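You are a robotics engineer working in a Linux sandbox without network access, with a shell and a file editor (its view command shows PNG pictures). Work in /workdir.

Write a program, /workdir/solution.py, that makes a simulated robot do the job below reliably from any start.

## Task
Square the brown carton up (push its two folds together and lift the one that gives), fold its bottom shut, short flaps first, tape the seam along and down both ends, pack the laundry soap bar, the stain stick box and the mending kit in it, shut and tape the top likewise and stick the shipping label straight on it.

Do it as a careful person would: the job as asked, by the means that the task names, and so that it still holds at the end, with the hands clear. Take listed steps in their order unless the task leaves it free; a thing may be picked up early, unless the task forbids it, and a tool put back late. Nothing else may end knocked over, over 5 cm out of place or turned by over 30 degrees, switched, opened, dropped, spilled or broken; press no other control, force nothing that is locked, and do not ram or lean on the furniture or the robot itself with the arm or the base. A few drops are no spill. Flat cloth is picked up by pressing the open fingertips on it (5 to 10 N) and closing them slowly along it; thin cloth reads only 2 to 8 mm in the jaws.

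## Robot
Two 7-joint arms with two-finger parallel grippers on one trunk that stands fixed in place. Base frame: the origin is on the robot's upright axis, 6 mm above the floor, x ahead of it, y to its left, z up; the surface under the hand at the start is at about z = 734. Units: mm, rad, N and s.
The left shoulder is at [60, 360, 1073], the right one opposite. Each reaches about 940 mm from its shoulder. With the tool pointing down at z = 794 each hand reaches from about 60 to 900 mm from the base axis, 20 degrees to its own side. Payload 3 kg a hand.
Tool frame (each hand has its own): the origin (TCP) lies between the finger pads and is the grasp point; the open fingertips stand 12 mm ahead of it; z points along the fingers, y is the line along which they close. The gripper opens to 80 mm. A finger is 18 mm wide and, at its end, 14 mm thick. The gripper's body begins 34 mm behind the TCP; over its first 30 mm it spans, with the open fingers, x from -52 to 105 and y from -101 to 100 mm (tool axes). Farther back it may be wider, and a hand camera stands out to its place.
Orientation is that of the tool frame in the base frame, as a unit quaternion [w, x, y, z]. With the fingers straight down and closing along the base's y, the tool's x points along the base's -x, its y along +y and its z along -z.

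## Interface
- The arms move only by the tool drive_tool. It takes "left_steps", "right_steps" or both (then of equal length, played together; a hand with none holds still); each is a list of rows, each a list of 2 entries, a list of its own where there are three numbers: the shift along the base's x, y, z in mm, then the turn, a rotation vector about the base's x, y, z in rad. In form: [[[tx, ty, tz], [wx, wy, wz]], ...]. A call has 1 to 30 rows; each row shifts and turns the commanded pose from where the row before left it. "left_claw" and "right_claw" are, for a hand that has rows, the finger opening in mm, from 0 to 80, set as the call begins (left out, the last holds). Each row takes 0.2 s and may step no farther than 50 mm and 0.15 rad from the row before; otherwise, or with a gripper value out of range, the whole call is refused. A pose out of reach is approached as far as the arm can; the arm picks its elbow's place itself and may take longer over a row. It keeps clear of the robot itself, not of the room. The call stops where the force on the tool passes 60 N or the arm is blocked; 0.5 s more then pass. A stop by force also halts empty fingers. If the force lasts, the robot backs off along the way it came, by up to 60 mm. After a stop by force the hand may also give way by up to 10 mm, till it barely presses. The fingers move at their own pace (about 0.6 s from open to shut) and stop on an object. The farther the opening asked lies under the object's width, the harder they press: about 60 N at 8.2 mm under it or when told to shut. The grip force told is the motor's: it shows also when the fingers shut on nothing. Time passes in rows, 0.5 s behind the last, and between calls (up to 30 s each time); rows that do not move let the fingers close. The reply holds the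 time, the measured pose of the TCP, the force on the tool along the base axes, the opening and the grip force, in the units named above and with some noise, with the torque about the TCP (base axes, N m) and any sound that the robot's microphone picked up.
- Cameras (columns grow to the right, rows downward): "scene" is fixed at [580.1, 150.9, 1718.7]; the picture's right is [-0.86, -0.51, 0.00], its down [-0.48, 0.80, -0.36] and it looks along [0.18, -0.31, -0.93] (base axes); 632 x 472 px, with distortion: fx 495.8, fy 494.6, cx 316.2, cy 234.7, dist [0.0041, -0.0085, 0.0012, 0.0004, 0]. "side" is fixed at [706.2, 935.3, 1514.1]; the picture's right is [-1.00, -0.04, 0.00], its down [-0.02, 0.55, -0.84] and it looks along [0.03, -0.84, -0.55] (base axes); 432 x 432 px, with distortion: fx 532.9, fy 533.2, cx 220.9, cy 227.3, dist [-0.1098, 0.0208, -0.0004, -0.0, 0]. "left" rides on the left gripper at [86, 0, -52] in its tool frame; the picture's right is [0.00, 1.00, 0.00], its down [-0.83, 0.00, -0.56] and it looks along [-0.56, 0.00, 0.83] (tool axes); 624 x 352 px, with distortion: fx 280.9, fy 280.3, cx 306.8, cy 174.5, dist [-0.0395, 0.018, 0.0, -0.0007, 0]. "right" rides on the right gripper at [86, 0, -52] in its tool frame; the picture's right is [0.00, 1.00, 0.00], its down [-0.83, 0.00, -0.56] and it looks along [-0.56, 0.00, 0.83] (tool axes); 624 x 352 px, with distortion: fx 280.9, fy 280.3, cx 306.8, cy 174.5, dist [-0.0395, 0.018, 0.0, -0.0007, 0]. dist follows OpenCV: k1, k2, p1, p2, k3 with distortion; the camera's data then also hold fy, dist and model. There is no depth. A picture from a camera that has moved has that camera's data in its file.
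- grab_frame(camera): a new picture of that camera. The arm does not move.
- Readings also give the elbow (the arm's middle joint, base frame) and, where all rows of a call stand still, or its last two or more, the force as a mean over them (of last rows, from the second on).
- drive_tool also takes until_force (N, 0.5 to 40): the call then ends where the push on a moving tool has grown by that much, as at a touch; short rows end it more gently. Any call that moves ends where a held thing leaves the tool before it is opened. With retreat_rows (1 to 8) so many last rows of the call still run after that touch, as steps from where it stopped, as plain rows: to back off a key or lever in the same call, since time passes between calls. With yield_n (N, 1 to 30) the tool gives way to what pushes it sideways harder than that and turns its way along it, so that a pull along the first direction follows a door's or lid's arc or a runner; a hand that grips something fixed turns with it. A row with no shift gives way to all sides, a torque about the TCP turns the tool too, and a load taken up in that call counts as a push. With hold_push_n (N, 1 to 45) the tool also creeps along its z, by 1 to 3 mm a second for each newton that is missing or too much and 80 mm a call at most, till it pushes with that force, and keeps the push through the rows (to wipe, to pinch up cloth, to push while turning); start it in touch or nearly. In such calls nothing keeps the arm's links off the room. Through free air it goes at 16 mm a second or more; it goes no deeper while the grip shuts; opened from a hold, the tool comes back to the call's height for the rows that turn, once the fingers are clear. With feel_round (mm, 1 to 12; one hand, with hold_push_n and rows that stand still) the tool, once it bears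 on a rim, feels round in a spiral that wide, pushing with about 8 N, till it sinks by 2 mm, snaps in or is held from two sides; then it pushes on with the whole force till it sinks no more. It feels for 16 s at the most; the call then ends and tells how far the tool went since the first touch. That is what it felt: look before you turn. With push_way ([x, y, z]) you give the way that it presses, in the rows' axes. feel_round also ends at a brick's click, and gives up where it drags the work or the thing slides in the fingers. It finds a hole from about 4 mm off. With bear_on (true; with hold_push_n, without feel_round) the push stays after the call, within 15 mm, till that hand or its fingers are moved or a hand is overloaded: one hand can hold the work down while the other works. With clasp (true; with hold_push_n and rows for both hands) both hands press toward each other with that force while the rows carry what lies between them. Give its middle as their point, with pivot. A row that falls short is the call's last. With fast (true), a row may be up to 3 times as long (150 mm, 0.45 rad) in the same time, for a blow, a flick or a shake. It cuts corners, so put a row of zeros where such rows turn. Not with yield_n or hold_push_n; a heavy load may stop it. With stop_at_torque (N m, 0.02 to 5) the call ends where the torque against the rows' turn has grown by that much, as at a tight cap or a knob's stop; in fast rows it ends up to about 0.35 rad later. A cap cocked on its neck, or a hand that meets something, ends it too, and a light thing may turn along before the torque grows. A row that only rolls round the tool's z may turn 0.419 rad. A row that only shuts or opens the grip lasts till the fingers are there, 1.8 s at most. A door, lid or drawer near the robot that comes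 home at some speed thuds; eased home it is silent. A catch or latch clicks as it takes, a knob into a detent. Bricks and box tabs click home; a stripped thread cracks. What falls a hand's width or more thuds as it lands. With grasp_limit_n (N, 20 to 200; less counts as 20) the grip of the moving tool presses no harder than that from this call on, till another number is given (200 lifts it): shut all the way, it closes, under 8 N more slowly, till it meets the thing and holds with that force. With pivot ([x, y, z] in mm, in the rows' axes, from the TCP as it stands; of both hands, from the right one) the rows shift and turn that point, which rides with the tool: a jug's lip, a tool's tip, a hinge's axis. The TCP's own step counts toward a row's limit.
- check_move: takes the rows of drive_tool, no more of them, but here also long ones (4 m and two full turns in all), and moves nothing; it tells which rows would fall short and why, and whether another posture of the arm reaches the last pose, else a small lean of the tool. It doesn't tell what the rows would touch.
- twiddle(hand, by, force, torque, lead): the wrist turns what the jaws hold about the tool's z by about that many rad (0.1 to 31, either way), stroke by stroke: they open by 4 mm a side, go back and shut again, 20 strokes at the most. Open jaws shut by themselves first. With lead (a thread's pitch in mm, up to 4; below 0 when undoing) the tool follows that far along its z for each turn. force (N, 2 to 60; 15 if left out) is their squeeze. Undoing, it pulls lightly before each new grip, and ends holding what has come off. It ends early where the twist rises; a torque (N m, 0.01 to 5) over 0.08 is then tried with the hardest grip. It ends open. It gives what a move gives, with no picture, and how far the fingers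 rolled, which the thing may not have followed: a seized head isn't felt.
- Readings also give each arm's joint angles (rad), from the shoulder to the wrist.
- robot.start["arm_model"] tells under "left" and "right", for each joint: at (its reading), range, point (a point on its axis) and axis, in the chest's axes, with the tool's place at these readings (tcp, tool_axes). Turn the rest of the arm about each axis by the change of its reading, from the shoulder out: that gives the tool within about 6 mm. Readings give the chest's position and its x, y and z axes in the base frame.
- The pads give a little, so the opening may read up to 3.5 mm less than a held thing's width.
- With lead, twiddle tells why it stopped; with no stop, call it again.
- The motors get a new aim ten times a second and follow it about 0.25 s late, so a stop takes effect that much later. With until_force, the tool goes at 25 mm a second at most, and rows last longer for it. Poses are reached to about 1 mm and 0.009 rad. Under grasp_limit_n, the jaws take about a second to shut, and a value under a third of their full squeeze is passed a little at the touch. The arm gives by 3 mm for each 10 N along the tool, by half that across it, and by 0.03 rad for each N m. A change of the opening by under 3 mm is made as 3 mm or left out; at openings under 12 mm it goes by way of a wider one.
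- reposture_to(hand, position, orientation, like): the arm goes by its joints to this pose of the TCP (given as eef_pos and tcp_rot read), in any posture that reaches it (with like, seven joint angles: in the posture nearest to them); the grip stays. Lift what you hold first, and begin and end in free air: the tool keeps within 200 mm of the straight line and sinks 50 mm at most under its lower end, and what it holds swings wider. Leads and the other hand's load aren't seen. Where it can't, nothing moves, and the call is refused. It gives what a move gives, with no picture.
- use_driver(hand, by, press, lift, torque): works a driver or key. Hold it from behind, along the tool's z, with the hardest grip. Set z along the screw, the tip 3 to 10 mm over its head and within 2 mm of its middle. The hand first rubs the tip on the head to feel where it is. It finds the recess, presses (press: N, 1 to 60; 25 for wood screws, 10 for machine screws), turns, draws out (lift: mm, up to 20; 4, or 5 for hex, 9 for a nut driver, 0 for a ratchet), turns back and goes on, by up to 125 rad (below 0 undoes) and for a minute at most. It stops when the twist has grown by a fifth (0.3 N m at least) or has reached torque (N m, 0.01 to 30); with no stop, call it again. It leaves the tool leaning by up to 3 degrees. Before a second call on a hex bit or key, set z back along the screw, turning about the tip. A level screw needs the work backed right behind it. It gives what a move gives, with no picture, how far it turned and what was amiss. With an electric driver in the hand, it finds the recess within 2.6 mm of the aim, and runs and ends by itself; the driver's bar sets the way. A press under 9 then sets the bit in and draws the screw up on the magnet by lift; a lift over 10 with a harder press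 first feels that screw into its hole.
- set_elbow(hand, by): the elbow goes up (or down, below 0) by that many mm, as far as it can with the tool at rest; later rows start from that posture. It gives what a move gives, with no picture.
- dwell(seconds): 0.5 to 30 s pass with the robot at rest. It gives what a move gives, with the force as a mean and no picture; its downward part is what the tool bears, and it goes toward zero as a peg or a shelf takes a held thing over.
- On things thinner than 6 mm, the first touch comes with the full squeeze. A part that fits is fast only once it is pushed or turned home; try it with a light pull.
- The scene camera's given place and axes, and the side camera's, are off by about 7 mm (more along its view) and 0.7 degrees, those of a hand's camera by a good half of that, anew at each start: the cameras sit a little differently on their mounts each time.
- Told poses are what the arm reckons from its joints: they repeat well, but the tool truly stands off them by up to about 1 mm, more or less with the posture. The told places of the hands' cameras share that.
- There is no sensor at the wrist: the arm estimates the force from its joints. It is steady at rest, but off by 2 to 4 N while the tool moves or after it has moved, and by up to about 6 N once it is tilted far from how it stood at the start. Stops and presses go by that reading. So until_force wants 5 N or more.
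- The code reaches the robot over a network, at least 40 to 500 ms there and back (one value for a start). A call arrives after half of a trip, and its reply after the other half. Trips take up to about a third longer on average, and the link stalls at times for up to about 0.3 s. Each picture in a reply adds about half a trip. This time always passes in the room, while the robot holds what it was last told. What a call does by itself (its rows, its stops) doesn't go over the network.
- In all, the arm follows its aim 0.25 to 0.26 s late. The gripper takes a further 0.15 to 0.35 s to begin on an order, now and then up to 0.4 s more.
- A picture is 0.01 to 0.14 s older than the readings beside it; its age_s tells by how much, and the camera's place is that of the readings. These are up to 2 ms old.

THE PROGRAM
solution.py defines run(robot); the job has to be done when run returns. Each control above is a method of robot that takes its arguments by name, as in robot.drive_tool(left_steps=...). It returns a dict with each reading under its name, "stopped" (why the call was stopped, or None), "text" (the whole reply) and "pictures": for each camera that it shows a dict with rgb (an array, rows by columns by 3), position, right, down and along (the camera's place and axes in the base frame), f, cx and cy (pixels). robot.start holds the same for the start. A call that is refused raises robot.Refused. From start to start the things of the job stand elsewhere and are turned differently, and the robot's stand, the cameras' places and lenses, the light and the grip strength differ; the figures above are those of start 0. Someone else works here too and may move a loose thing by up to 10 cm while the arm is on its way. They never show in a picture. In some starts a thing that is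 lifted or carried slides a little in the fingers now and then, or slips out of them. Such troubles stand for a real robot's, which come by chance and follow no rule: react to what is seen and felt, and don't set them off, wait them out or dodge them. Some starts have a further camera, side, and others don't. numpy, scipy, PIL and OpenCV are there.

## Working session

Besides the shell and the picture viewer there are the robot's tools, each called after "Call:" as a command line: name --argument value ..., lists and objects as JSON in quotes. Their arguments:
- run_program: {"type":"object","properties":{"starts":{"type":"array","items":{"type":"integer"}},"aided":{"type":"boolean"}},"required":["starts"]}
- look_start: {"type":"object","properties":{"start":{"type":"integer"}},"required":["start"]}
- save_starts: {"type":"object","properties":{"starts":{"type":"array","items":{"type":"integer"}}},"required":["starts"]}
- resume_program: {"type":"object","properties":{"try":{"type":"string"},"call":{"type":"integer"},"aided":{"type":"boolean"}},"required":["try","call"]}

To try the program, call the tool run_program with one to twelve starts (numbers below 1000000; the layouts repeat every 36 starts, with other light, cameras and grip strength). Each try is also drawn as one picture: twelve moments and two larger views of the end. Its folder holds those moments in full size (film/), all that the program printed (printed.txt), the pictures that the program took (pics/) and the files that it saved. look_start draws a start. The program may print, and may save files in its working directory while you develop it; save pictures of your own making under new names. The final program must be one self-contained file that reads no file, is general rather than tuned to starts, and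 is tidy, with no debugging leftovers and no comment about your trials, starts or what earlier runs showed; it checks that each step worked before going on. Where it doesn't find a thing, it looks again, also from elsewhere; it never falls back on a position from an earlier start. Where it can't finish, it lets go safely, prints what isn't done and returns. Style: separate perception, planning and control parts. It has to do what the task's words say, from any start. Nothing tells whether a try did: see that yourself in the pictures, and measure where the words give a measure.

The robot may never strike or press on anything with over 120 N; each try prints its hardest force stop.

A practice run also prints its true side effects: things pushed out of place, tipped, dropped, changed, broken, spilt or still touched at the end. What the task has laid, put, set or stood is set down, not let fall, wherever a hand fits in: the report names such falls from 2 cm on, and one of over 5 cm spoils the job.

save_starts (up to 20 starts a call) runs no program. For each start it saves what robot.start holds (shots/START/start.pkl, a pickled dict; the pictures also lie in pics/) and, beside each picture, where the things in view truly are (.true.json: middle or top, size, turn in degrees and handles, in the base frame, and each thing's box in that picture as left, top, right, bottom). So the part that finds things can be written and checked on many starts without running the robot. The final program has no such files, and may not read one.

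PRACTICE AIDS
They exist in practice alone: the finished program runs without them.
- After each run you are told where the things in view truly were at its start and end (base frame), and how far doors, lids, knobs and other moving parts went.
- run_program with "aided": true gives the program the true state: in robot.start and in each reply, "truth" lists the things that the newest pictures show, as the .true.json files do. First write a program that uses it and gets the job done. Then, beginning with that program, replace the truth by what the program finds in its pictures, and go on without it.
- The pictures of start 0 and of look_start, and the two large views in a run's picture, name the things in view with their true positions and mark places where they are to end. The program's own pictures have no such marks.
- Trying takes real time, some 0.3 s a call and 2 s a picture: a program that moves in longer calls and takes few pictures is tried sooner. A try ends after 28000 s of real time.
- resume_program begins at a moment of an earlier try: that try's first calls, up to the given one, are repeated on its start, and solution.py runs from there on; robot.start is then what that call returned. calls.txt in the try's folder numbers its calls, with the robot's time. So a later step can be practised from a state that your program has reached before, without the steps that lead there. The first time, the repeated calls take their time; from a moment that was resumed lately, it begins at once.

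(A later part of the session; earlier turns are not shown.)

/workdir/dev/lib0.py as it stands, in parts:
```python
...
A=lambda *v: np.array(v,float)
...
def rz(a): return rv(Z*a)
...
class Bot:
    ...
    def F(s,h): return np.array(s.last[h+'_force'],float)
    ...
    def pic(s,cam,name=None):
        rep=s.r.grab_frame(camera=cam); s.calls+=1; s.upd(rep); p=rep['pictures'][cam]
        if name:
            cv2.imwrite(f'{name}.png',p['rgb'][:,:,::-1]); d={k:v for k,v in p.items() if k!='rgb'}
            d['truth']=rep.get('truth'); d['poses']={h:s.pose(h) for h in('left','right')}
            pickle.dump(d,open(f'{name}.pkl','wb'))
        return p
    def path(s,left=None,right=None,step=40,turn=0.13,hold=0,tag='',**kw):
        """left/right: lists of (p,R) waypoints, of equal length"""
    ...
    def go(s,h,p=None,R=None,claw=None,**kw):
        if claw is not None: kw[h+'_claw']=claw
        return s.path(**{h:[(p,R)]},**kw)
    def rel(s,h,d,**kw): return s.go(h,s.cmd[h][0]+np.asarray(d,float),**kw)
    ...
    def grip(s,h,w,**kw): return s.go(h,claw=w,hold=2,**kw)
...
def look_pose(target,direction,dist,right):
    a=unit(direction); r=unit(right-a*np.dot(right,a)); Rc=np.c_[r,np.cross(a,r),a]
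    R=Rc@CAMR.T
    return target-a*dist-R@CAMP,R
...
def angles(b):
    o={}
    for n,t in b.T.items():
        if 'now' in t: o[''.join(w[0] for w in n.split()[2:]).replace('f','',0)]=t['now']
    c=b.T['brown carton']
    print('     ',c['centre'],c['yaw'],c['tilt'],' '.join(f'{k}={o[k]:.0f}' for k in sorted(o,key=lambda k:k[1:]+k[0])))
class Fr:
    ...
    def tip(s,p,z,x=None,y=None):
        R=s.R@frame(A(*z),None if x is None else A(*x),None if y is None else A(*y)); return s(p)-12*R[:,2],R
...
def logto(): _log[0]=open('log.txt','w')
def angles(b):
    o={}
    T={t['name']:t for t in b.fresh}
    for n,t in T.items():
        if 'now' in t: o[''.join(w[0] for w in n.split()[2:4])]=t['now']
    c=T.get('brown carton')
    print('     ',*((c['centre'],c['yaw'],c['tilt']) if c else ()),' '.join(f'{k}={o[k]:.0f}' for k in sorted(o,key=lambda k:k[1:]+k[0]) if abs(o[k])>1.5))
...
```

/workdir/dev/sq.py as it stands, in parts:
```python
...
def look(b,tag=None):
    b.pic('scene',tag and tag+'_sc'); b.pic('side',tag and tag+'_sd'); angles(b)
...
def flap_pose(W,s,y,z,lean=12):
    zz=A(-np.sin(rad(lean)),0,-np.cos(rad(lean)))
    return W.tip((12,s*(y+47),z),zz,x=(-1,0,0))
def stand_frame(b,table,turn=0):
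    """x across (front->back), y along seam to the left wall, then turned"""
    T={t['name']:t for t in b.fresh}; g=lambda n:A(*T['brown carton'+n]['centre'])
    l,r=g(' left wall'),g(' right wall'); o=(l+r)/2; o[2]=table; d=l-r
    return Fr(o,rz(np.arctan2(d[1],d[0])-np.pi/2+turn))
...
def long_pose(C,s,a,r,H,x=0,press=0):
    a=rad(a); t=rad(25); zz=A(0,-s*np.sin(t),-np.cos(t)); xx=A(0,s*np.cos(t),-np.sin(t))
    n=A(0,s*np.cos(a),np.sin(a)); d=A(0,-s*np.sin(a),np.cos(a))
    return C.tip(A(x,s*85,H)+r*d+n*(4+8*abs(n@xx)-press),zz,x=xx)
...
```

```bash
cd /workdir
cat > dev/e11.py <<'EOF'
def run(robot):
    logto(); b=Bot(robot); look(b); look(b); b.fresh=list(b.T.values()); C=stand_frame(b,733)
    def run(L,**kw): b.path(left=[flap_pose(C,1,*p) for p in L],right=[flap_pose(C,-1,*p) for p in L],**kw); angles(b)
    run([(90,300),(200,340)])
    P=lambda C,z: C.tip((-87,0,z),(0,0,-1),x=(0,-1,0))
    b.path(left=[P(C,320),P(C,245)],left_claw=60); b.grip('left',0,grasp_limit_n=25)
    a0=np.arctan2(C.R[1,0],C.R[0,0]); o1=A(570,-150,733)
    b.path(left=[P(Fr(C.o+(o1-C.o)*t,rz(a0+(-np.pi/2-a0)*t)),246) for t in np.linspace(0,1,25)]); angles(b)
    b.grip('left',40); b.rel('left',Z*70); C=Fr(A(570,-147.5,733),rz(.004))
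    b.go('left',*look_pose(C(40,0,186),A(0.2,0,-1),230,Y)); b.pic('left','in')
    def run(L,**kw): b.path(left=[long_pose(C,1,*p) for p in L],right=[long_pose(C,-1,*p) for p in L],**kw); angles(b)
    run([(-25,150,186)],left_claw=60,right_claw=60); run([(-15,75,186),(0,72,186)])
    for a in (5,10,15,20,25,30,40,50,70,85,90):
        run([(a,70,186)],step=3,hold=2)
        if np.linalg.norm(b.F('left'))>25: break
    look(b,'c')
EOF
./mk dev/sq.py dev/e11.py; tail -1 runs/013_start2/calls.txt; head -3 runs/014_start2/log.txt
```

```text
64 189.2 s grab_frame
      [553.0, -148.0, 869.0] -81.0 90 lb=68 rb=69 bw=92 lw=88 rw=88
[3]  t=192.0 |l 634,-12,918 e -0.4,-0.2,1.8 F -0.3,0.1,2.1 g80 |r 673,-256,917 e 0.4,0.2,0.9 F -1.0,-0.6,6.0 g80 
      [552.0, -148.0, 869.0] -81.0 90 lb=109 rb=110 bw=92 lw=88 rw=88
```

```bash
cd /workdir && ls && cat dev/lib0.py && cat dev/sq.py && cat dev/e11.py
```

```text
dev
last
mk
pics
runs
shots
solution.py
start0
tools
v
import numpy as np, cv2, json, pickle
from scipy.spatial.transform import Rotation as Rot
np.set_printoptions(precision=1, suppress=True, linewidth=160)
A=lambda *v: np.array(v,float)
X,Y,Z=np.eye(3)
def unit(v): v=np.asarray(v,float); return v/np.linalg.norm(v)
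def rv(v): return Rot.from_rotvec(v).as_matrix()
def rz(a): return rv(Z*a)
def q2m(q): return Rot.from_quat([q[1],q[2],q[3],q[0]]).as_matrix()
def frame(z,x=None,y=None):
    z=unit(z)
    if x is not None:
        x=unit(x-z*np.dot(x,z)); y=np.cross(z,x)
    else:
        y=unit(y-z*np.dot(y,z)); x=np.cross(y,z)
    return np.c_[x,y,z]
DOWN=frame(-Z,x=-X)
rad=np.radians
def fm(v,n=1): return ','.join(f'{x:.{n}f}' for x in v)
class Bot:
    q=False
    def __init__(s,robot):
        s.r=robot; s.last=robot.start; s.cmd={h:s.pose(h) for h in('left','right')}; s.n=0; s.T={}; s.upd(robot.start); s.calls=0
    def upd(s,rep):
        t=rep.get('truth')
        if t:
            if isinstance(t,dict): t=t.get('things',t)
            for x in t: s.T[x['name']]=x
            s.fresh=t
    def pose(s,h): return np.array(s.last[h+'_eef_pos'],float),q2m(s.last[h+'_tcp_rot'])
    def F(s,h): return np.array(s.last[h+'_force'],float)
    def gap(s,h): return s.last[h+'_finger_gap']
    def show(s,tag='',hs=('left','right')):
        print(f"[{s.calls}] {tag} t={s.last['time']:.1f}",*[f"|{h[0]} {fm(s.pose(h)[0],0)} e {fm(s.pose(h)[0]-s.cmd[h][0])} F {fm(s.F(h))} g{s.gap(h):.0f}"+(' q '+fm(s.last[h+'_joint angles']) if s.q else '') for h in hs], (s.last['stopped'] or '')[:60])
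    def pic(s,cam,name=None):
        rep=s.r.grab_frame(camera=cam); s.calls+=1; s.upd(rep); p=rep['pictures'][cam]
        if name:
            cv2.imwrite(f'{name}.png',p['rgb'][:,:,::-1]); d={k:v for k,v in p.items() if k!='rgb'}
            d['truth']=rep.get('truth'); d['poses']={h:s.pose(h) for h in('left','right')}
            pickle.dump(d,open(f'{name}.pkl','wb'))
        return p
    def path(s,left=None,right=None,step=40,turn=0.13,hold=0,tag='',**kw):
        """left/right: lists of (p,R) waypoints, of equal length"""
        W={h:w for h,w in(('left',left),('right',right)) if w is not None}
        n=len(next(iter(W.values())))
        rows={h:[] for h in W}; poses={h:[] for h in W}; cur=dict(s.cmd)
        for i in range(n):
            d={}
            for h in W:
                p,R=W[h][i]; p=cur[h][0] if p is None else np.asarray(p,float); R=cur[h][1] if R is None else R
                d[h]=(p-cur[h][0],Rot.from_matrix(R@cur[h][1].T).as_rotvec())
            k=max(1,*[int(np.ceil(max(np.linalg.norm(a)/step,np.linalg.norm(b)/turn))) for a,b in d.values()])
            for h in W:
                for j in range(k):
                    rows[h].append([(d[h][0]/k).tolist(),(d[h][1]/k).tolist()])
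                    cur[h]=(cur[h][0]+d[h][0]/k,rv(d[h][1]/k)@cur[h][1]); poses[h].append(cur[h])
        for h in W:
            rows[h]+=[[[0,0,0],[0,0,0]]]*hold; poses[h]+=[cur[h]]*hold
        N=len(next(iter(rows.values())))
        for a in range(0,N,30):
            rep=s.r.drive_tool(**{h+'_steps':rows[h][a:a+30] for h in W},**kw); s.calls+=1
            s.last=rep; s.upd(rep)
            for h in W: s.cmd[h]=poses[h][min(a+30,N)-1]
            if rep['stopped'] or 'hold_push_n' in kw or 'yield_n' in kw:
                if tag is not None: s.show(tag,list(W))
                for h in W: s.cmd[h]=s.pose(h)
                if rep['stopped']: return rep
            extra=[l for l in rep['text'].split('\n') if not l.startswith(('left','right','time','chest','stops so'))]
            if extra: print('   NOTE',extra)
            for h in W:
                if np.linalg.norm(s.pose(h)[0]-s.cmd[h][0])>6+0.6*np.linalg.norm(s.F(h)):
                    print('   SHORT',h,s.pose(h)[0]-s.cmd[h][0],fm(s.last[h+'_joint angles'],2),s.r.check_move(**{h+'_steps':[[(s.cmd[h][0]-s.pose(h)[0]).tolist(),[0,0,0]]]})['text'][:400]); s.calls+=1; s.cmd[h]=s.pose(h)
        if tag is not None: s.show(tag,list(W))
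        return rep
    def go(s,h,p=None,R=None,claw=None,**kw):
        if claw is not None: kw[h+'_claw']=claw
        return s.path(**{h:[(p,R)]},**kw)
    def rel(s,h,d,**kw): return s.go(h,s.cmd[h][0]+np.asarray(d,float),**kw)
    def both(s,l,r,**kw): return s.path(left=[l],right=[r],**kw)
    def grip(s,h,w,**kw): return s.go(h,claw=w,hold=2,**kw)
    def repost(s,h,p,R,like=None):
        q=Rot.from_matrix(R).as_quat(); kw={} if like is None else {'like':[float(v) for v in like]}
        s.last=s.r.reposture_to(hand=h,position=[float(v) for v in p],orientation=[q[3],q[0],q[1],q[2]],**kw); s.calls+=1
        s.cmd[h]=s.pose(h); s.show('repost',[h])
CAMP=A(86,0,-52); CAMR=np.c_[A(0,1,0),unit(A(-.8275,0,-.5615)),unit(A(-.5615,0,.8275))]
def look_pose(target,direction,dist,right):
    a=unit(direction); r=unit(right-a*np.dot(right,a)); Rc=np.c_[r,np.cross(a,r),a]
    R=Rc@CAMR.T
    return target-a*dist-R@CAMP,R
def ray(c,uv):
    K=np.array([[c['f'],0,c['cx']],[0,c['fy'],c['cy']],[0,0,1.]])
    n=cv2.undistortPoints(np.asarray(uv,float).reshape(-1,1,2),K,np.asarray(c['dist'],float)).reshape(-1,2)
    return n[:,:1]*np.asarray(c['right'])+n[:,1:]*np.asarray(c['down'])+np.asarray(c['along'])
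def onz(c,uv,z):
    d=ray(c,uv); o=np.asarray(c['position']); return o+d*((z-o[2])/d[:,2:])
def proj(c,P):
    K=np.array([[c['f'],0,c['cx']],[0,c['fy'],c['cy']],[0,0,1.]])
    Q=(np.asarray(P,float).reshape(-1,3)-c['position'])@np.c_[c['right'],c['down'],c['along']]
    return cv2.projectPoints(Q,np.zeros(3),np.zeros(3),K,np.asarray(c['dist'],float))[0].reshape(-1,2)
def angles(b):
    o={}
    for n,t in b.T.items():
        if 'now' in t: o[''.join(w[0] for w in n.split()[2:]).replace('f','',0)]=t['now']
    c=b.T['brown carton']
    print('     ',c['centre'],c['yaw'],c['tilt'],' '.join(f'{k}={o[k]:.0f}' for k in sorted(o,key=lambda k:k[1:]+k[0])))
class Fr:
    def __init__(s,o,R): s.o=np.asarray(o,float); s.R=R
    def __call__(s,*v): return s.o+s.R@np.asarray(v[0] if len(v)==1 else v,float)
    def d(s,*v): return s.R@np.asarray(v[0] if len(v)==1 else v,float)
    def inv(s,p): return (np.asarray(p,float)-s.o)@s.R
    def tip(s,p,z,x=None,y=None):
        R=s.R@frame(A(*z),None if x is None else A(*x),None if y is None else A(*y)); return s(p)-12*R[:,2],R
def cframe(b):
    c=b.T['brown carton']; return Fr(A(c['centre'][0],c['centre'][1],c['centre'][2]-2),rz(rad(c['yaw']+90)))
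import builtins
_log=[None]
def print(*a,**k):
    if _log[0] is None: return builtins.print(*a,**k)
    builtins.print(*a,file=_log[0],flush=True)
def logto(): _log[0]=open('log.txt','w')
def angles(b):
    o={}
    T={t['name']:t for t in b.fresh}
    for n,t in T.items():
        if 'now' in t: o[''.join(w[0] for w in n.split()[2:4])]=t['now']
    c=T.get('brown carton')
    print('     ',*((c['centre'],c['yaw'],c['tilt']) if c else ()),' '.join(f'{k}={o[k]:.0f}' for k in sorted(o,key=lambda k:k[1:]+k[0]) if abs(o[k])>1.5))
def move_good(b,name,to,h='left'):
    t=b.T[name]; a=(t['yaw']+90)%180-90; R=rz(rad(a))@DOWN; p=A(*t['centre']); p[2]=t['foot_top_z'][0]+20
    b.path(**{h:[(p+Z*100,R),(p,R)],h+'_claw':80},tag=None); b.grip(h,0,grasp_limit_n=20,tag=None)
    q=A(to[0],to[1],p[2]+1)
    b.path(**{h:[(p+Z*100,R),(q+Z*100,DOWN),(q,DOWN)]},tag=None); b.grip(h,80,tag=None); b.rel(h,Z*120,tag=None)
def LL(W,y,z,t,x=0):
    t=rad(t); zz=A(0,-np.sin(t),-np.cos(t)); xx=A(0,-np.cos(t),np.sin(t)); return W.tip(A(x,y,z)-9*xx,zz,x=xx)
def RR(W,y,z,t,x=0):
    t=rad(t); zz=A(0,np.sin(t),-np.cos(t)); yy=A(0,np.cos(t),np.sin(t)); return W.tip(A(x,y,z)+40*yy,zz,y=yy)
def st(W,a,c):
    t=np.clip(a-25,8,56); a=rad(a); d=unit(A(240+170*np.cos(a),170*np.sin(a)))
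    return LL(W,120-c+3*np.sin(a)**4,1+17*np.sin(rad(t))-(2*np.sin(rad(t-8)))+max(0,t-50),t),RR(W,-120-170*np.cos(a)-4*np.sin(a)+c*d[0],2+170*np.sin(a)-c*d[1]*.7+4*np.sin(a)**4,15)
def arc(b,W,a0,a1,c0,c1):
    n=int(abs(a1-a0)/2.5)+2
    P=[st(W,a,c) for a,c in zip(np.linspace(a0,a1,n)[1:],np.linspace(c0,c1,n)[1:])]
    b.path(left=[p[0] for p in P],right=[p[1] for p in P],hold=2,tag=str(a1)); angles(b)
def square(b,W):
    b.both(LL(W,127,120,8),RR(W,-297,120,15),left_claw=45,right_claw=80)
    tl,zl,tr,zr=(8,3,15,8)
    b.both(LL(W,127,15,tl),RR(W,-297,20,tr),tag=None)
    b.both(LL(W,127,zl,tl),RR(W,-297,zr,tr),step=5)
    b.both(LL(W,110,zl,tl),RR(W,-280,zr,tr),step=3)
    arc(b,W,2,15,10,6); arc(b,W,15,30,6,2); arc(b,W,30,60,2,2);  arc(b,W,60,90,2,2)
def look(b,tag=None):
    b.pic('scene',tag and tag+'_sc'); b.pic('side',tag and tag+'_sd'); angles(b)
def clasp_pose(W,s,pt,half,alpha,tilt):
    """s=+1 left. pt=(x,z) contact; alpha: turn about +y; tilt: lean toward camera side"""
    R0=frame(A(0,-s,0),x=Z); Rt=rv(Y*rad(alpha))@R0@rv(Y*rad(-tilt))
    tip=A(pt[0],s*(half+8*abs(np.sin(rad(tilt)))),pt[1])
    return W(tip-12*Rt[:,2]),W.R@Rt
def stand(b,W):
    P=lambda pt,half,a,t: (clasp_pose(W,1,pt,half,a,t),clasp_pose(W,-1,pt,half,a,t))
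    def run(L,**kw): b.path(left=[p[0] for p in L],right=[p[1] for p in L],**kw); angles(b)
    run([P((-12,260),170,0,60),P((-12,89),150,0,20)],left_claw=36,right_claw=36)
    run([P((-12,89),130,0,20)]); run([P((-12,89),119,0,20)],step=3,hold=2)
    run([P((-12,200),119,0,0)],step=15)
    run([P((-12,200),119,90,0)])
    run([P((-12,160),119,90,0)]); run([P((-12,147),119,90,0)],step=3,hold=2)
    look(b,'st')
    run([P((-12,147),130,90,0)],step=3); run([P((-12,150),170,90,0),P((-12,340),230,90,0)])
def flap_pose(W,s,y,z,lean=12):
    zz=A(-np.sin(rad(lean)),0,-np.cos(rad(lean)))
    return W.tip((12,s*(y+47),z),zz,x=(-1,0,0))
def stand_frame(b,table,turn=0):
    """x across (front->back), y along seam to the left wall, then turned"""
    T={t['name']:t for t in b.fresh}; g=lambda n:A(*T['brown carton'+n]['centre'])
    l,r=g(' left wall'),g(' right wall'); o=(l+r)/2; o[2]=table; d=l-r
    return Fr(o,rz(np.arctan2(d[1],d[0])-np.pi/2+turn))
def seam_frame(b,table):
    C=stand_frame(b,table,np.pi/2)
    if C.R[0,0]<0: C.R=rz(np.pi)@C.R
    return C
def fa(a,r): a=rad(a); return (122-r*np.sin(a)+9*np.cos(a),183+r*np.cos(a)+4*np.sin(a))
def long_pose(C,s,a,r,H,x=0,press=0):
    a=rad(a); t=rad(25); zz=A(0,-s*np.sin(t),-np.cos(t)); xx=A(0,s*np.cos(t),-np.sin(t))
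    n=A(0,s*np.cos(a),np.sin(a)); d=A(0,-s*np.sin(a),np.cos(a))
    return C.tip(A(x,s*85,H)+r*d+n*(4+8*abs(n@xx)-press),zz,x=xx)
GRASP=A(-40,-18,29); ROLLER=A(141,-50,29)
def gun_frame(b,table):
    t=b.T['blue tape gun']; return Fr(A(t['centre'][0],t['centre'][1],table),rz(rad(t['yaw'])))
def gun_pose(C,x,z,phi,y=0):
    RG=C.R@rv(-Y*rad(phi))@np.c_[-Z,X,-Y]
    return C(x,y,z)+RG@(GRASP-ROLLER),RG@DOWN
def mom(b,h): return fm(b.last[h+'_moment'],2)
def run(robot):
    logto(); b=Bot(robot); look(b); look(b); b.fresh=list(b.T.values()); C=stand_frame(b,733)
    def run(L,**kw): b.path(left=[flap_pose(C,1,*p) for p in L],right=[flap_pose(C,-1,*p) for p in L],**kw); angles(b)
    run([(90,300),(200,340)])
    P=lambda C,z: C.tip((-87,0,z),(0,0,-1),x=(0,-1,0))
    b.path(left=[P(C,320),P(C,245)],left_claw=60); b.grip('left',0,grasp_limit_n=25)
    a0=np.arctan2(C.R[1,0],C.R[0,0]); o1=A(570,-150,733)
    b.path(left=[P(Fr(C.o+(o1-C.o)*t,rz(a0+(-np.pi/2-a0)*t)),246) for t in np.linspace(0,1,25)]); angles(b)
    b.grip('left',40); b.rel('left',Z*70); C=Fr(A(570,-147.5,733),rz(.004))
    b.go('left',*look_pose(C(40,0,186),A(0.2,0,-1),230,Y)); b.pic('left','in')
    def run(L,**kw): b.path(left=[long_pose(C,1,*p) for p in L],right=[long_pose(C,-1,*p) for p in L],**kw); angles(b)
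    run([(-25,150,186)],left_claw=60,right_claw=60); run([(-15,75,186),(0,72,186)])
    for a in (5,10,15,20,25,30,40,50,70,85,90):
        run([(a,70,186)],step=3,hold=2)
        if np.linalg.norm(b.F('left'))>25: break
    look(b,'c')
```

```bash
cd /workdir && for f in dev/e3.py dev/e4.py dev/e5.py dev/e6.py dev/e7.py dev/e8.py dev/e9.py dev/kin.py mk last tools/mont.py tools/crop.py tools/ortho.py; do echo "=== $f"; cat $f; done; ls dev runs
```

```text
=== dev/e3.py
def run(robot):
    logto(); b=Bot(robot); look(b); C=stand_frame(b,733)
    def run(L,**kw): b.path(left=[flap_pose(C,1,*p) for p in L],right=[flap_pose(C,-1,*p) for p in L],**kw); angles(b)
    run([fa(a,45) for a in range(50,111,10)],hold=2)
    for a in (125,135,145,155):
        run([fa(a,42)],step=2,hold=2)
        if b.F('left')[2]>8: break
    run([fa(a,42) for a in range(a,59,-10)],hold=2)
    run([fa(a,42) for a in range(60,a+1,5)],hold=2)
    b.r.dwell(seconds=30); b.calls+=1
    run([fa(a,42) for a in range(a,59,-10)],hold=2)
    run([(90,300),(200,340)]); look(b,'a'); C=stand_frame(b,733)
    P=lambda C,z: C.tip((-87,0,z),(0,0,-1),x=(0,-1,0))
    b.path(left=[P(C,320),P(C,245)],left_claw=60); b.grip('left',0,grasp_limit_n=25)
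    def out(a): return (C(A(-87,0,186)+rv(-Y*rad(a))@A(0,0,71)),C.R@rv(-Y*rad(a))@C.R.T@P(C,0)[1])
    b.path(left=[out(a) for a in range(0,41,5)]); angles(b)
    b.path(left=[out(a) for a in range(40,-1,-5)]); angles(b)
    a0=np.arctan2(C.R[1,0],C.R[0,0]); o1=A(570,-150,733)
    b.path(left=[P(Fr(C.o+(o1-C.o)*t,rz(a0+(-np.pi/2-a0)*t)),246) for t in np.linspace(0,1,25)]); angles(b)
    b.grip('left',40); b.rel('left',Z*70); look(b,'b'); C=seam_frame(b,733)
    def run(L,**kw): b.path(left=[long_pose(C,1,*p) for p in L],right=[long_pose(C,-1,*p) for p in L],**kw); angles(b)
    run([(-25,150,186)],left_claw=60,right_claw=60); run([(-15,65,186),(0,60,186)])
    for a in (10,20,30,50,70,85,90):
        run([(a,55,186)],step=3,hold=2)
        if np.linalg.norm(b.F('left'))>20: break
    look(b,'c')
    run([(a,55,186) for a in range(a,19,-10)]); look(b,'d')
=== dev/e4.py
def run(robot):
    logto(); b=Bot(robot); b.q=True; C=Fr(A(570,-147.5,733),rz(.004))
    G=Fr(A(752,-485,733),rz(rad(3)))
    def run(L,**kw): b.path(left=[long_pose(C,1,*p) for p in L],right=[long_pose(C,-1,*p) for p in L],**kw); angles(b)
    run([(a,55,186) for a in (30,50,70,85,92)],step=10,hold=2)
    run([(97,55,186)],step=3,hold=2)
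    b.r.dwell(seconds=30); b.calls+=1
    run([(97,55,186)],hold=2)
    run([(a,55,186) for a in range(90,29,-10)]); 
    b.both((C(-85,150,330),DOWN),(C(0,-250,330),DOWN),left_claw=80,right_claw=60); angles(b)
    S=lambda z: C.tip((-85,0,z),(0,0,-1),x=(-1,0,0))
    b.both(S(270),(G(-40,-18,150),G.R@DOWN))
    b.pic('right','g0')
    b.both(S(200),(G(GRASP),G.R@DOWN),step=10); angles(b)
    b.go('left',*S(190),hold=2); angles(b)
    b.go('left',*S(184),hold=2); angles(b)
    b.grip('right',0,grasp_limit_n=200); b.pic('right','g1')
    b.rel('right',Z*200,hold=3); print(mom(b,'right'),b.last['right_grasp_force']); b.pic('right','g2')
    b.path(right=[gun_pose(C,170,230,0,-200),gun_pose(C,170,230,0)],hold=3); print(mom(b,'right')); look(b,'a'); b.pic('right','g3'); print(b.T.get('blue tape gun'))
=== dev/e5.py
def run(robot):
    logto(); b=Bot(robot); b.q=True; C=Fr(A(569,-147.5,733),rz(.004))
    b.path(right=[(A(650,-450,1100),rz(-np.pi/2)@DOWN),gun_pose(C,100,230,0,-200),gun_pose(C,160,230,0)],hold=3); print(mom(b,'right')); b.q=False
    S=lambda z: C.tip((-85,0,z),(0,0,-1),x=(-1,0,0))
    b.cmd['left']=S(184); b.go('left',*S(178),hold=2)
    def g(*L,**kw):
        b.path(right=[gun_pose(C,*p) for p in L],hold=3,tag=str(L[-1]),**kw)
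        p,R=b.pose('right'); print('    roller',fm(C.inv(p+R@DOWN@(ROLLER-GRASP))),'M',mom(b,'right'),'Fl',fm(b.F('left')),end=''); angles(b)
    g((145,0+132,0))
    for x in (138,134,130,126): g((x,132,0),step=2)
    look(b,'a')
    for z in (140,150,165,180,189): g((128,z,0),step=4)
    look(b,'b')
    g((128,193,10),(124,196,20),step=2)
    g((115,196,25),step=4)
    for x in (100,80): g((x,196,25),step=4)
    look(b,'c')
=== dev/e6.py
def run(robot):
    logto(); b=Bot(robot); C=Fr(A(569,-147.5,733),rz(.004))
    b.cmd['right']=gun_pose(C,-20,196,40)
    def g(*L,**kw):
        b.path(right=[gun_pose(C,*p) for p in L],hold=3,tag=str(L[-1]),**kw)
        p,R=b.pose('right'); print('    roller',fm(C.inv(p+R@DOWN@(ROLLER-GRASP))),'M',mom(b,'right'),'Fl',fm(b.F('left')))
    g((-120,196,40),step=10)
    g((-127,196,40),(-131,192,42),(-132,186,43),step=3)
    g((-132,170,48),(-132,160,51),step=4)
    g((-132,140,56),(-132,130,58),step=4); look(b,'b')
    for a in (54,50,46,42,38): g((-133,130,a),step=4)
    look(b,'c')
    g((-160,150,38),step=4);g((-160,230,20),step=8);  look(b,'d')
    g((-160,230,20,-200));  look(b,'e')
=== dev/e7.py
def run(robot):
    logto(); b=Bot(robot); b.q=True; C=Fr(A(572.5,-146.5,733),rz(.014)); G=Fr(A(752,-485,733),rz(rad(3)))
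    b.path(right=[(A(550,-450,1100),rz(-np.pi/2)@DOWN),(G(-40,-18,200),G.R@DOWN),(G(-40,-18,45),G.R@DOWN)])
    b.go('right',G(-40,-18,28),step=4); b.grip('right',60); b.rel('right',Z*250)
    b.rel('left',Z*80); angles(b)
    b.go('left',*look_pose(C(-124,0,150),A(.7,-.15,-.7),260,Y)); b.pic('left','n')
    b.path(left=[(C(-100,50,330),DOWN),look_pose(C(124,0,150),A(-.55,-.5,-.65),260,X)]); b.pic('left','f')
    L=b.T['shipping label']; print(L,b.T.get('label feeder'))
    F=Fr(A(*L['centre']),rz(rad(L['yaw']+90)))
    b.go('left',*look_pose(F(-40,0,0),F.d(.3,0,-1),200,Y)); b.pic('left','l0')
    b.go('left',*F.tip((-90,0,15),(.8,0,-.6),x=(-1,0,0))); b.pic('left','l1')
=== dev/e8.py
def run(robot):
    logto(); b=Bot(robot); b.q=True; C=Fr(A(571,-145,733),rz(.014)); F=Fr(A(728,148,808),rz(rad(-10)))
    def lab(n): b.pic('right',n); print('   ',b.T['shipping label'])
    def P(x,z,t=30): return F.tip((x,0,z),(np.cos(rad(t)),0,-np.sin(rad(t))),x=(0,1,0))
    b.path(left=[(A(600,180,950),None),P(-120,120),P(-80,10)],left_claw=24)
    lp=look_pose(F(-20,0,10),A(-.3,1,-.33),210,-X)
    b.path(right=[(A(750,-200,1050),rz(np.pi/2)@DOWN),(lp[0]+Z*150,lp[1]),lp]); lab('r0')
    b.go('left',*P(-40,0),step=8); lab('r1')
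    b.grip('left',0,grasp_limit_n=25); lab('r2')
    b.go('left',*P(-40,10),step=4); lab('r3')
    b.go('left',*P(-45,40),step=6); lab('r4')
    b.go('left',*P(-60,90),step=6); lab('r5')
=== dev/e9.py
def run(robot):
    logto(); b=Bot(robot); b.q=True; C=Fr(A(571,-145,733),rz(.014)); T=Fr(C(0,44,189),C.R)
    def lab(n): b.pic('right',n); t=b.T['shipping label']; print('   ',fm(T.inv(t['centre'])),t['yaw'],t['tilt'],t['foot_top_z'])
    def P(x,z,t=30): return T.tip((x-17*np.cos(rad(t)),0,z+17*np.sin(rad(t))),(np.cos(rad(t)),0,-np.sin(rad(t))),x=(0,1,0))
    def Q(a,t,dz=0): return P(57-80*np.cos(rad(a)),80*np.sin(rad(a))+dz,t)
    lp=look_pose(T(0,0,10),A(-.2,1,-.3),200,-X)
    b.path(right=[(b.cmd['right'][0]+Z*150,None),(lp[0]+Z*50,lp[1]),lp])
    b.path(left=[(b.cmd['left'][0]+Z*170,None),Q(43,30,70),Q(43,30,10)]); lab('r0')
    b.go('left',*Q(43,30,-3),step=4); lab('r1')
    b.path(left=[Q(35,35),Q(25,45)],step=4); lab('r2')
    b.path(left=[Q(15,55),Q(7,60)],step=4); lab('r3')
    b.path(left=[Q(1,62)],step=2); lab('r4')
    b.path(left=[Q(-2,62)],step=2); lab('r5')
    b.grip('left',14); lab('r6')
    b.rel('left',-b.cmd['left'][1][:,2]*25,step=4); lab('r7')
    b.rel('left',A(-30,0,60),step=8); lab('r8')
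=== dev/kin.py
from lib0 import *
class Kin:
    def __init__(s,start,h):
        m=start['arm_model'][h]; o=np.array(start['chest position'])
        s.q0=np.array(m['at']); s.lo,s.hi=np.array(m['range']).T; s.P=np.array(m['point'])+o; s.Ax=np.array([unit(a) for a in m['axis']])
        s.tcp=np.array(m['tcp'])+o; s.R0=np.array(m['tool_axes']).T
        s.K=[np.cross(np.eye(3),a) for a in s.Ax]; s.K2=[k@k for k in s.K]
    def fk(s,q):
        R=np.eye(3); t=np.zeros(3); P=[]; Ax=[]
        for i in range(7):
            P.append(R@s.P[i]+t); Ax.append(R@s.Ax[i]); a=q[i]-s.q0[i]
            Q=np.eye(3)+np.sin(a)*s.K[i]+(1-np.cos(a))*s.K2[i]
            t=t+R@(s.P[i]-Q@s.P[i]); R=R@Q
        return R@s.tcp+t,R@s.R0,np.array(P),np.array(Ax)
    def ik(s,p,R,q,it=60,ns=0.15):
        q=q.copy(); mid=(s.lo+s.hi)/2; half=(s.hi-s.lo)/2
        for k in range(it):
            t,Q,P,Ax=s.fk(q); e=np.r_[(p-t)/300,cv2.Rodrigues(R@Q.T)[0].ravel()]
            J=np.r_[np.cross(Ax,t-P).T/300,Ax.T]
            Jp=J.T@np.linalg.inv(J@J.T+1e-3*np.eye(6))
            u=(q-mid)/half; g=-ns*(u**5*3+.1*u) if k<it-8 else np.zeros(7)
            d=Jp@e+g-Jp@(J@g); n=np.abs(d).max()
            q=np.clip(q+d*min(1,.4/max(n,1e-9)),s.lo+.02,s.hi-.02)
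        t,Q,_,_=s.fk(q)
        return q,np.linalg.norm(p-t)+300*np.linalg.norm(cv2.Rodrigues(R@Q.T)[0])
    def margin(s,q): return np.minimum(q-s.lo,s.hi-q).min()
=== mk
#!/bin/bash
cat /workdir/dev/lib0.py "$@" > /workdir/solution.py
=== last
#!/bin/bash
ls -d /workdir/runs/* | sort -V | tail -${1:-1} | head -1
=== tools/mont.py
import sys, cv2, numpy as np
def mont(files, out, cols=3, scale=1.0, labels=None):
    ims=[cv2.imread(f) if isinstance(f,str) else f for f in files]
    ims=[cv2.resize(i,None,fx=scale,fy=scale,interpolation=cv2.INTER_CUBIC if scale>1 else cv2.INTER_AREA) for i in ims]
    h=max(i.shape[0] for i in ims); w=max(i.shape[1] for i in ims)
    rows=(len(ims)+cols-1)//cols
    M=np.zeros((rows*h,cols*w,3),np.uint8)
    for k,i in enumerate(ims):
        r,c=divmod(k,cols); M[r*h:r*h+i.shape[0],c*w:c*w+i.shape[1]]=i
        t=labels[k] if labels else (files[k][-28:] if isinstance(files[k],str) else str(k))
        cv2.putText(M,t,(c*w+3,r*h+14),0,0.45,(0,255,255),1)
    cv2.imwrite(out,M)
if __name__=='__main__':
    mont(sys.argv[4:],sys.argv[1],int(sys.argv[2]),float(sys.argv[3]))
=== tools/crop.py
import sys,cv2; sys.path.insert(0,'/workdir/tools')
from mont import mont
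# crop.py cols scale w h file:x,y ...
cols,s,w,h=int(sys.argv[1]),float(sys.argv[2]),int(sys.argv[3]),int(sys.argv[4]); ims=[]
for a in sys.argv[5:]:
    f,c=a.split(':'); x,y=map(int,c.split(',')); ims.append(cv2.getRectSubPix(cv2.imread(f),(w,h),(x,y)))
mont(ims,'/workdir/v/a.png',cols,s,[a[-20:] for a in sys.argv[5:]])
=== tools/ortho.py
import sys; sys.path.insert(0,'/workdir/dev')
from lib0 import *
def load(f):
    c=pickle.load(open(f+'.pkl','rb')); c['bgr']=cv2.imread(f+'.png'); c['rgb']=c['bgr'][:,:,::-1]; return c
def ortho(c,o,ex,ey,xr,yr,s=3,grid=20):
    xs=np.arange(xr[0],xr[1],1/s); ys=np.arange(yr[0],yr[1],1/s)
    P=o+xs[None,:,None]*ex+ys[:,None,None]*ey
    Q=(P-c['position'])@np.c_[c['right'],c['down'],c['along']]
    x=Q[...,0]/Q[...,2]; y=Q[...,1]/Q[...,2]; r=x*x+y*y; k1,k2,p1,p2,_=c['dist']; g=1+k1*r+k2*r*r
    u=c['f']*(x*g+2*p1*x*y+p2*(r+2*x*x))+c['cx']; v=c['fy']*(y*g+p1*(r+2*y*y)+2*p2*x*y)+c['cy']
    im=cv2.remap(np.ascontiguousarray(c['rgb'][:,:,::-1]),u.astype('f4'),v.astype('f4'),cv2.INTER_CUBIC)
    if grid:
        g=im.copy()
        for x in range(int(np.ceil(xr[0]/grid))*grid,xr[1],grid):
            cv2.line(g,(int((x-xr[0])*s),0),(int((x-xr[0])*s),9999),(0,255,255) if x else (0,0,255),1)
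        for y in range(int(np.ceil(yr[0]/grid))*grid,yr[1],grid):
            cv2.line(g,(0,int((y-yr[0])*s)),(9999,int((y-yr[0])*s)),(0,255,255) if y else (0,0,255),1)
        im=cv2.addWeighted(im,.7,g,.3,0)
        for x in range(int(np.ceil(xr[0]/grid))*grid,xr[1],grid): cv2.putText(im,str(x),(int((x-xr[0])*s)+1,10),0,.35,(0,0,255))
        for y in range(int(np.ceil(yr[0]/grid))*grid,yr[1],grid): cv2.putText(im,str(y),(0,int((y-yr[0])*s)-1),0,.35,(0,0,255))
    return im
dev:
e1.py
e10.py
e11.py
e2.py
e3.py
e4.py
e5.py
e6.py
e7.py
e8.py
e9.py
kin.py
lib0.py
sq.py

runs:
003_start11
004_start11
005_start2
006_start2
007_start2
008_start2
009_start2
010_start2
011_start2
012_start2
013_start2
014_start2
015_start2
016_start2
017_start2
018_start2
019_start2
020_start2
021_start2
022_start2
023_start2
024_start2
024_start38
024_start74
025_start38
025_start74
026_start74
027_start2
027_start74
028_start2
028_start74
029_start5
029_start74
029_start9
```

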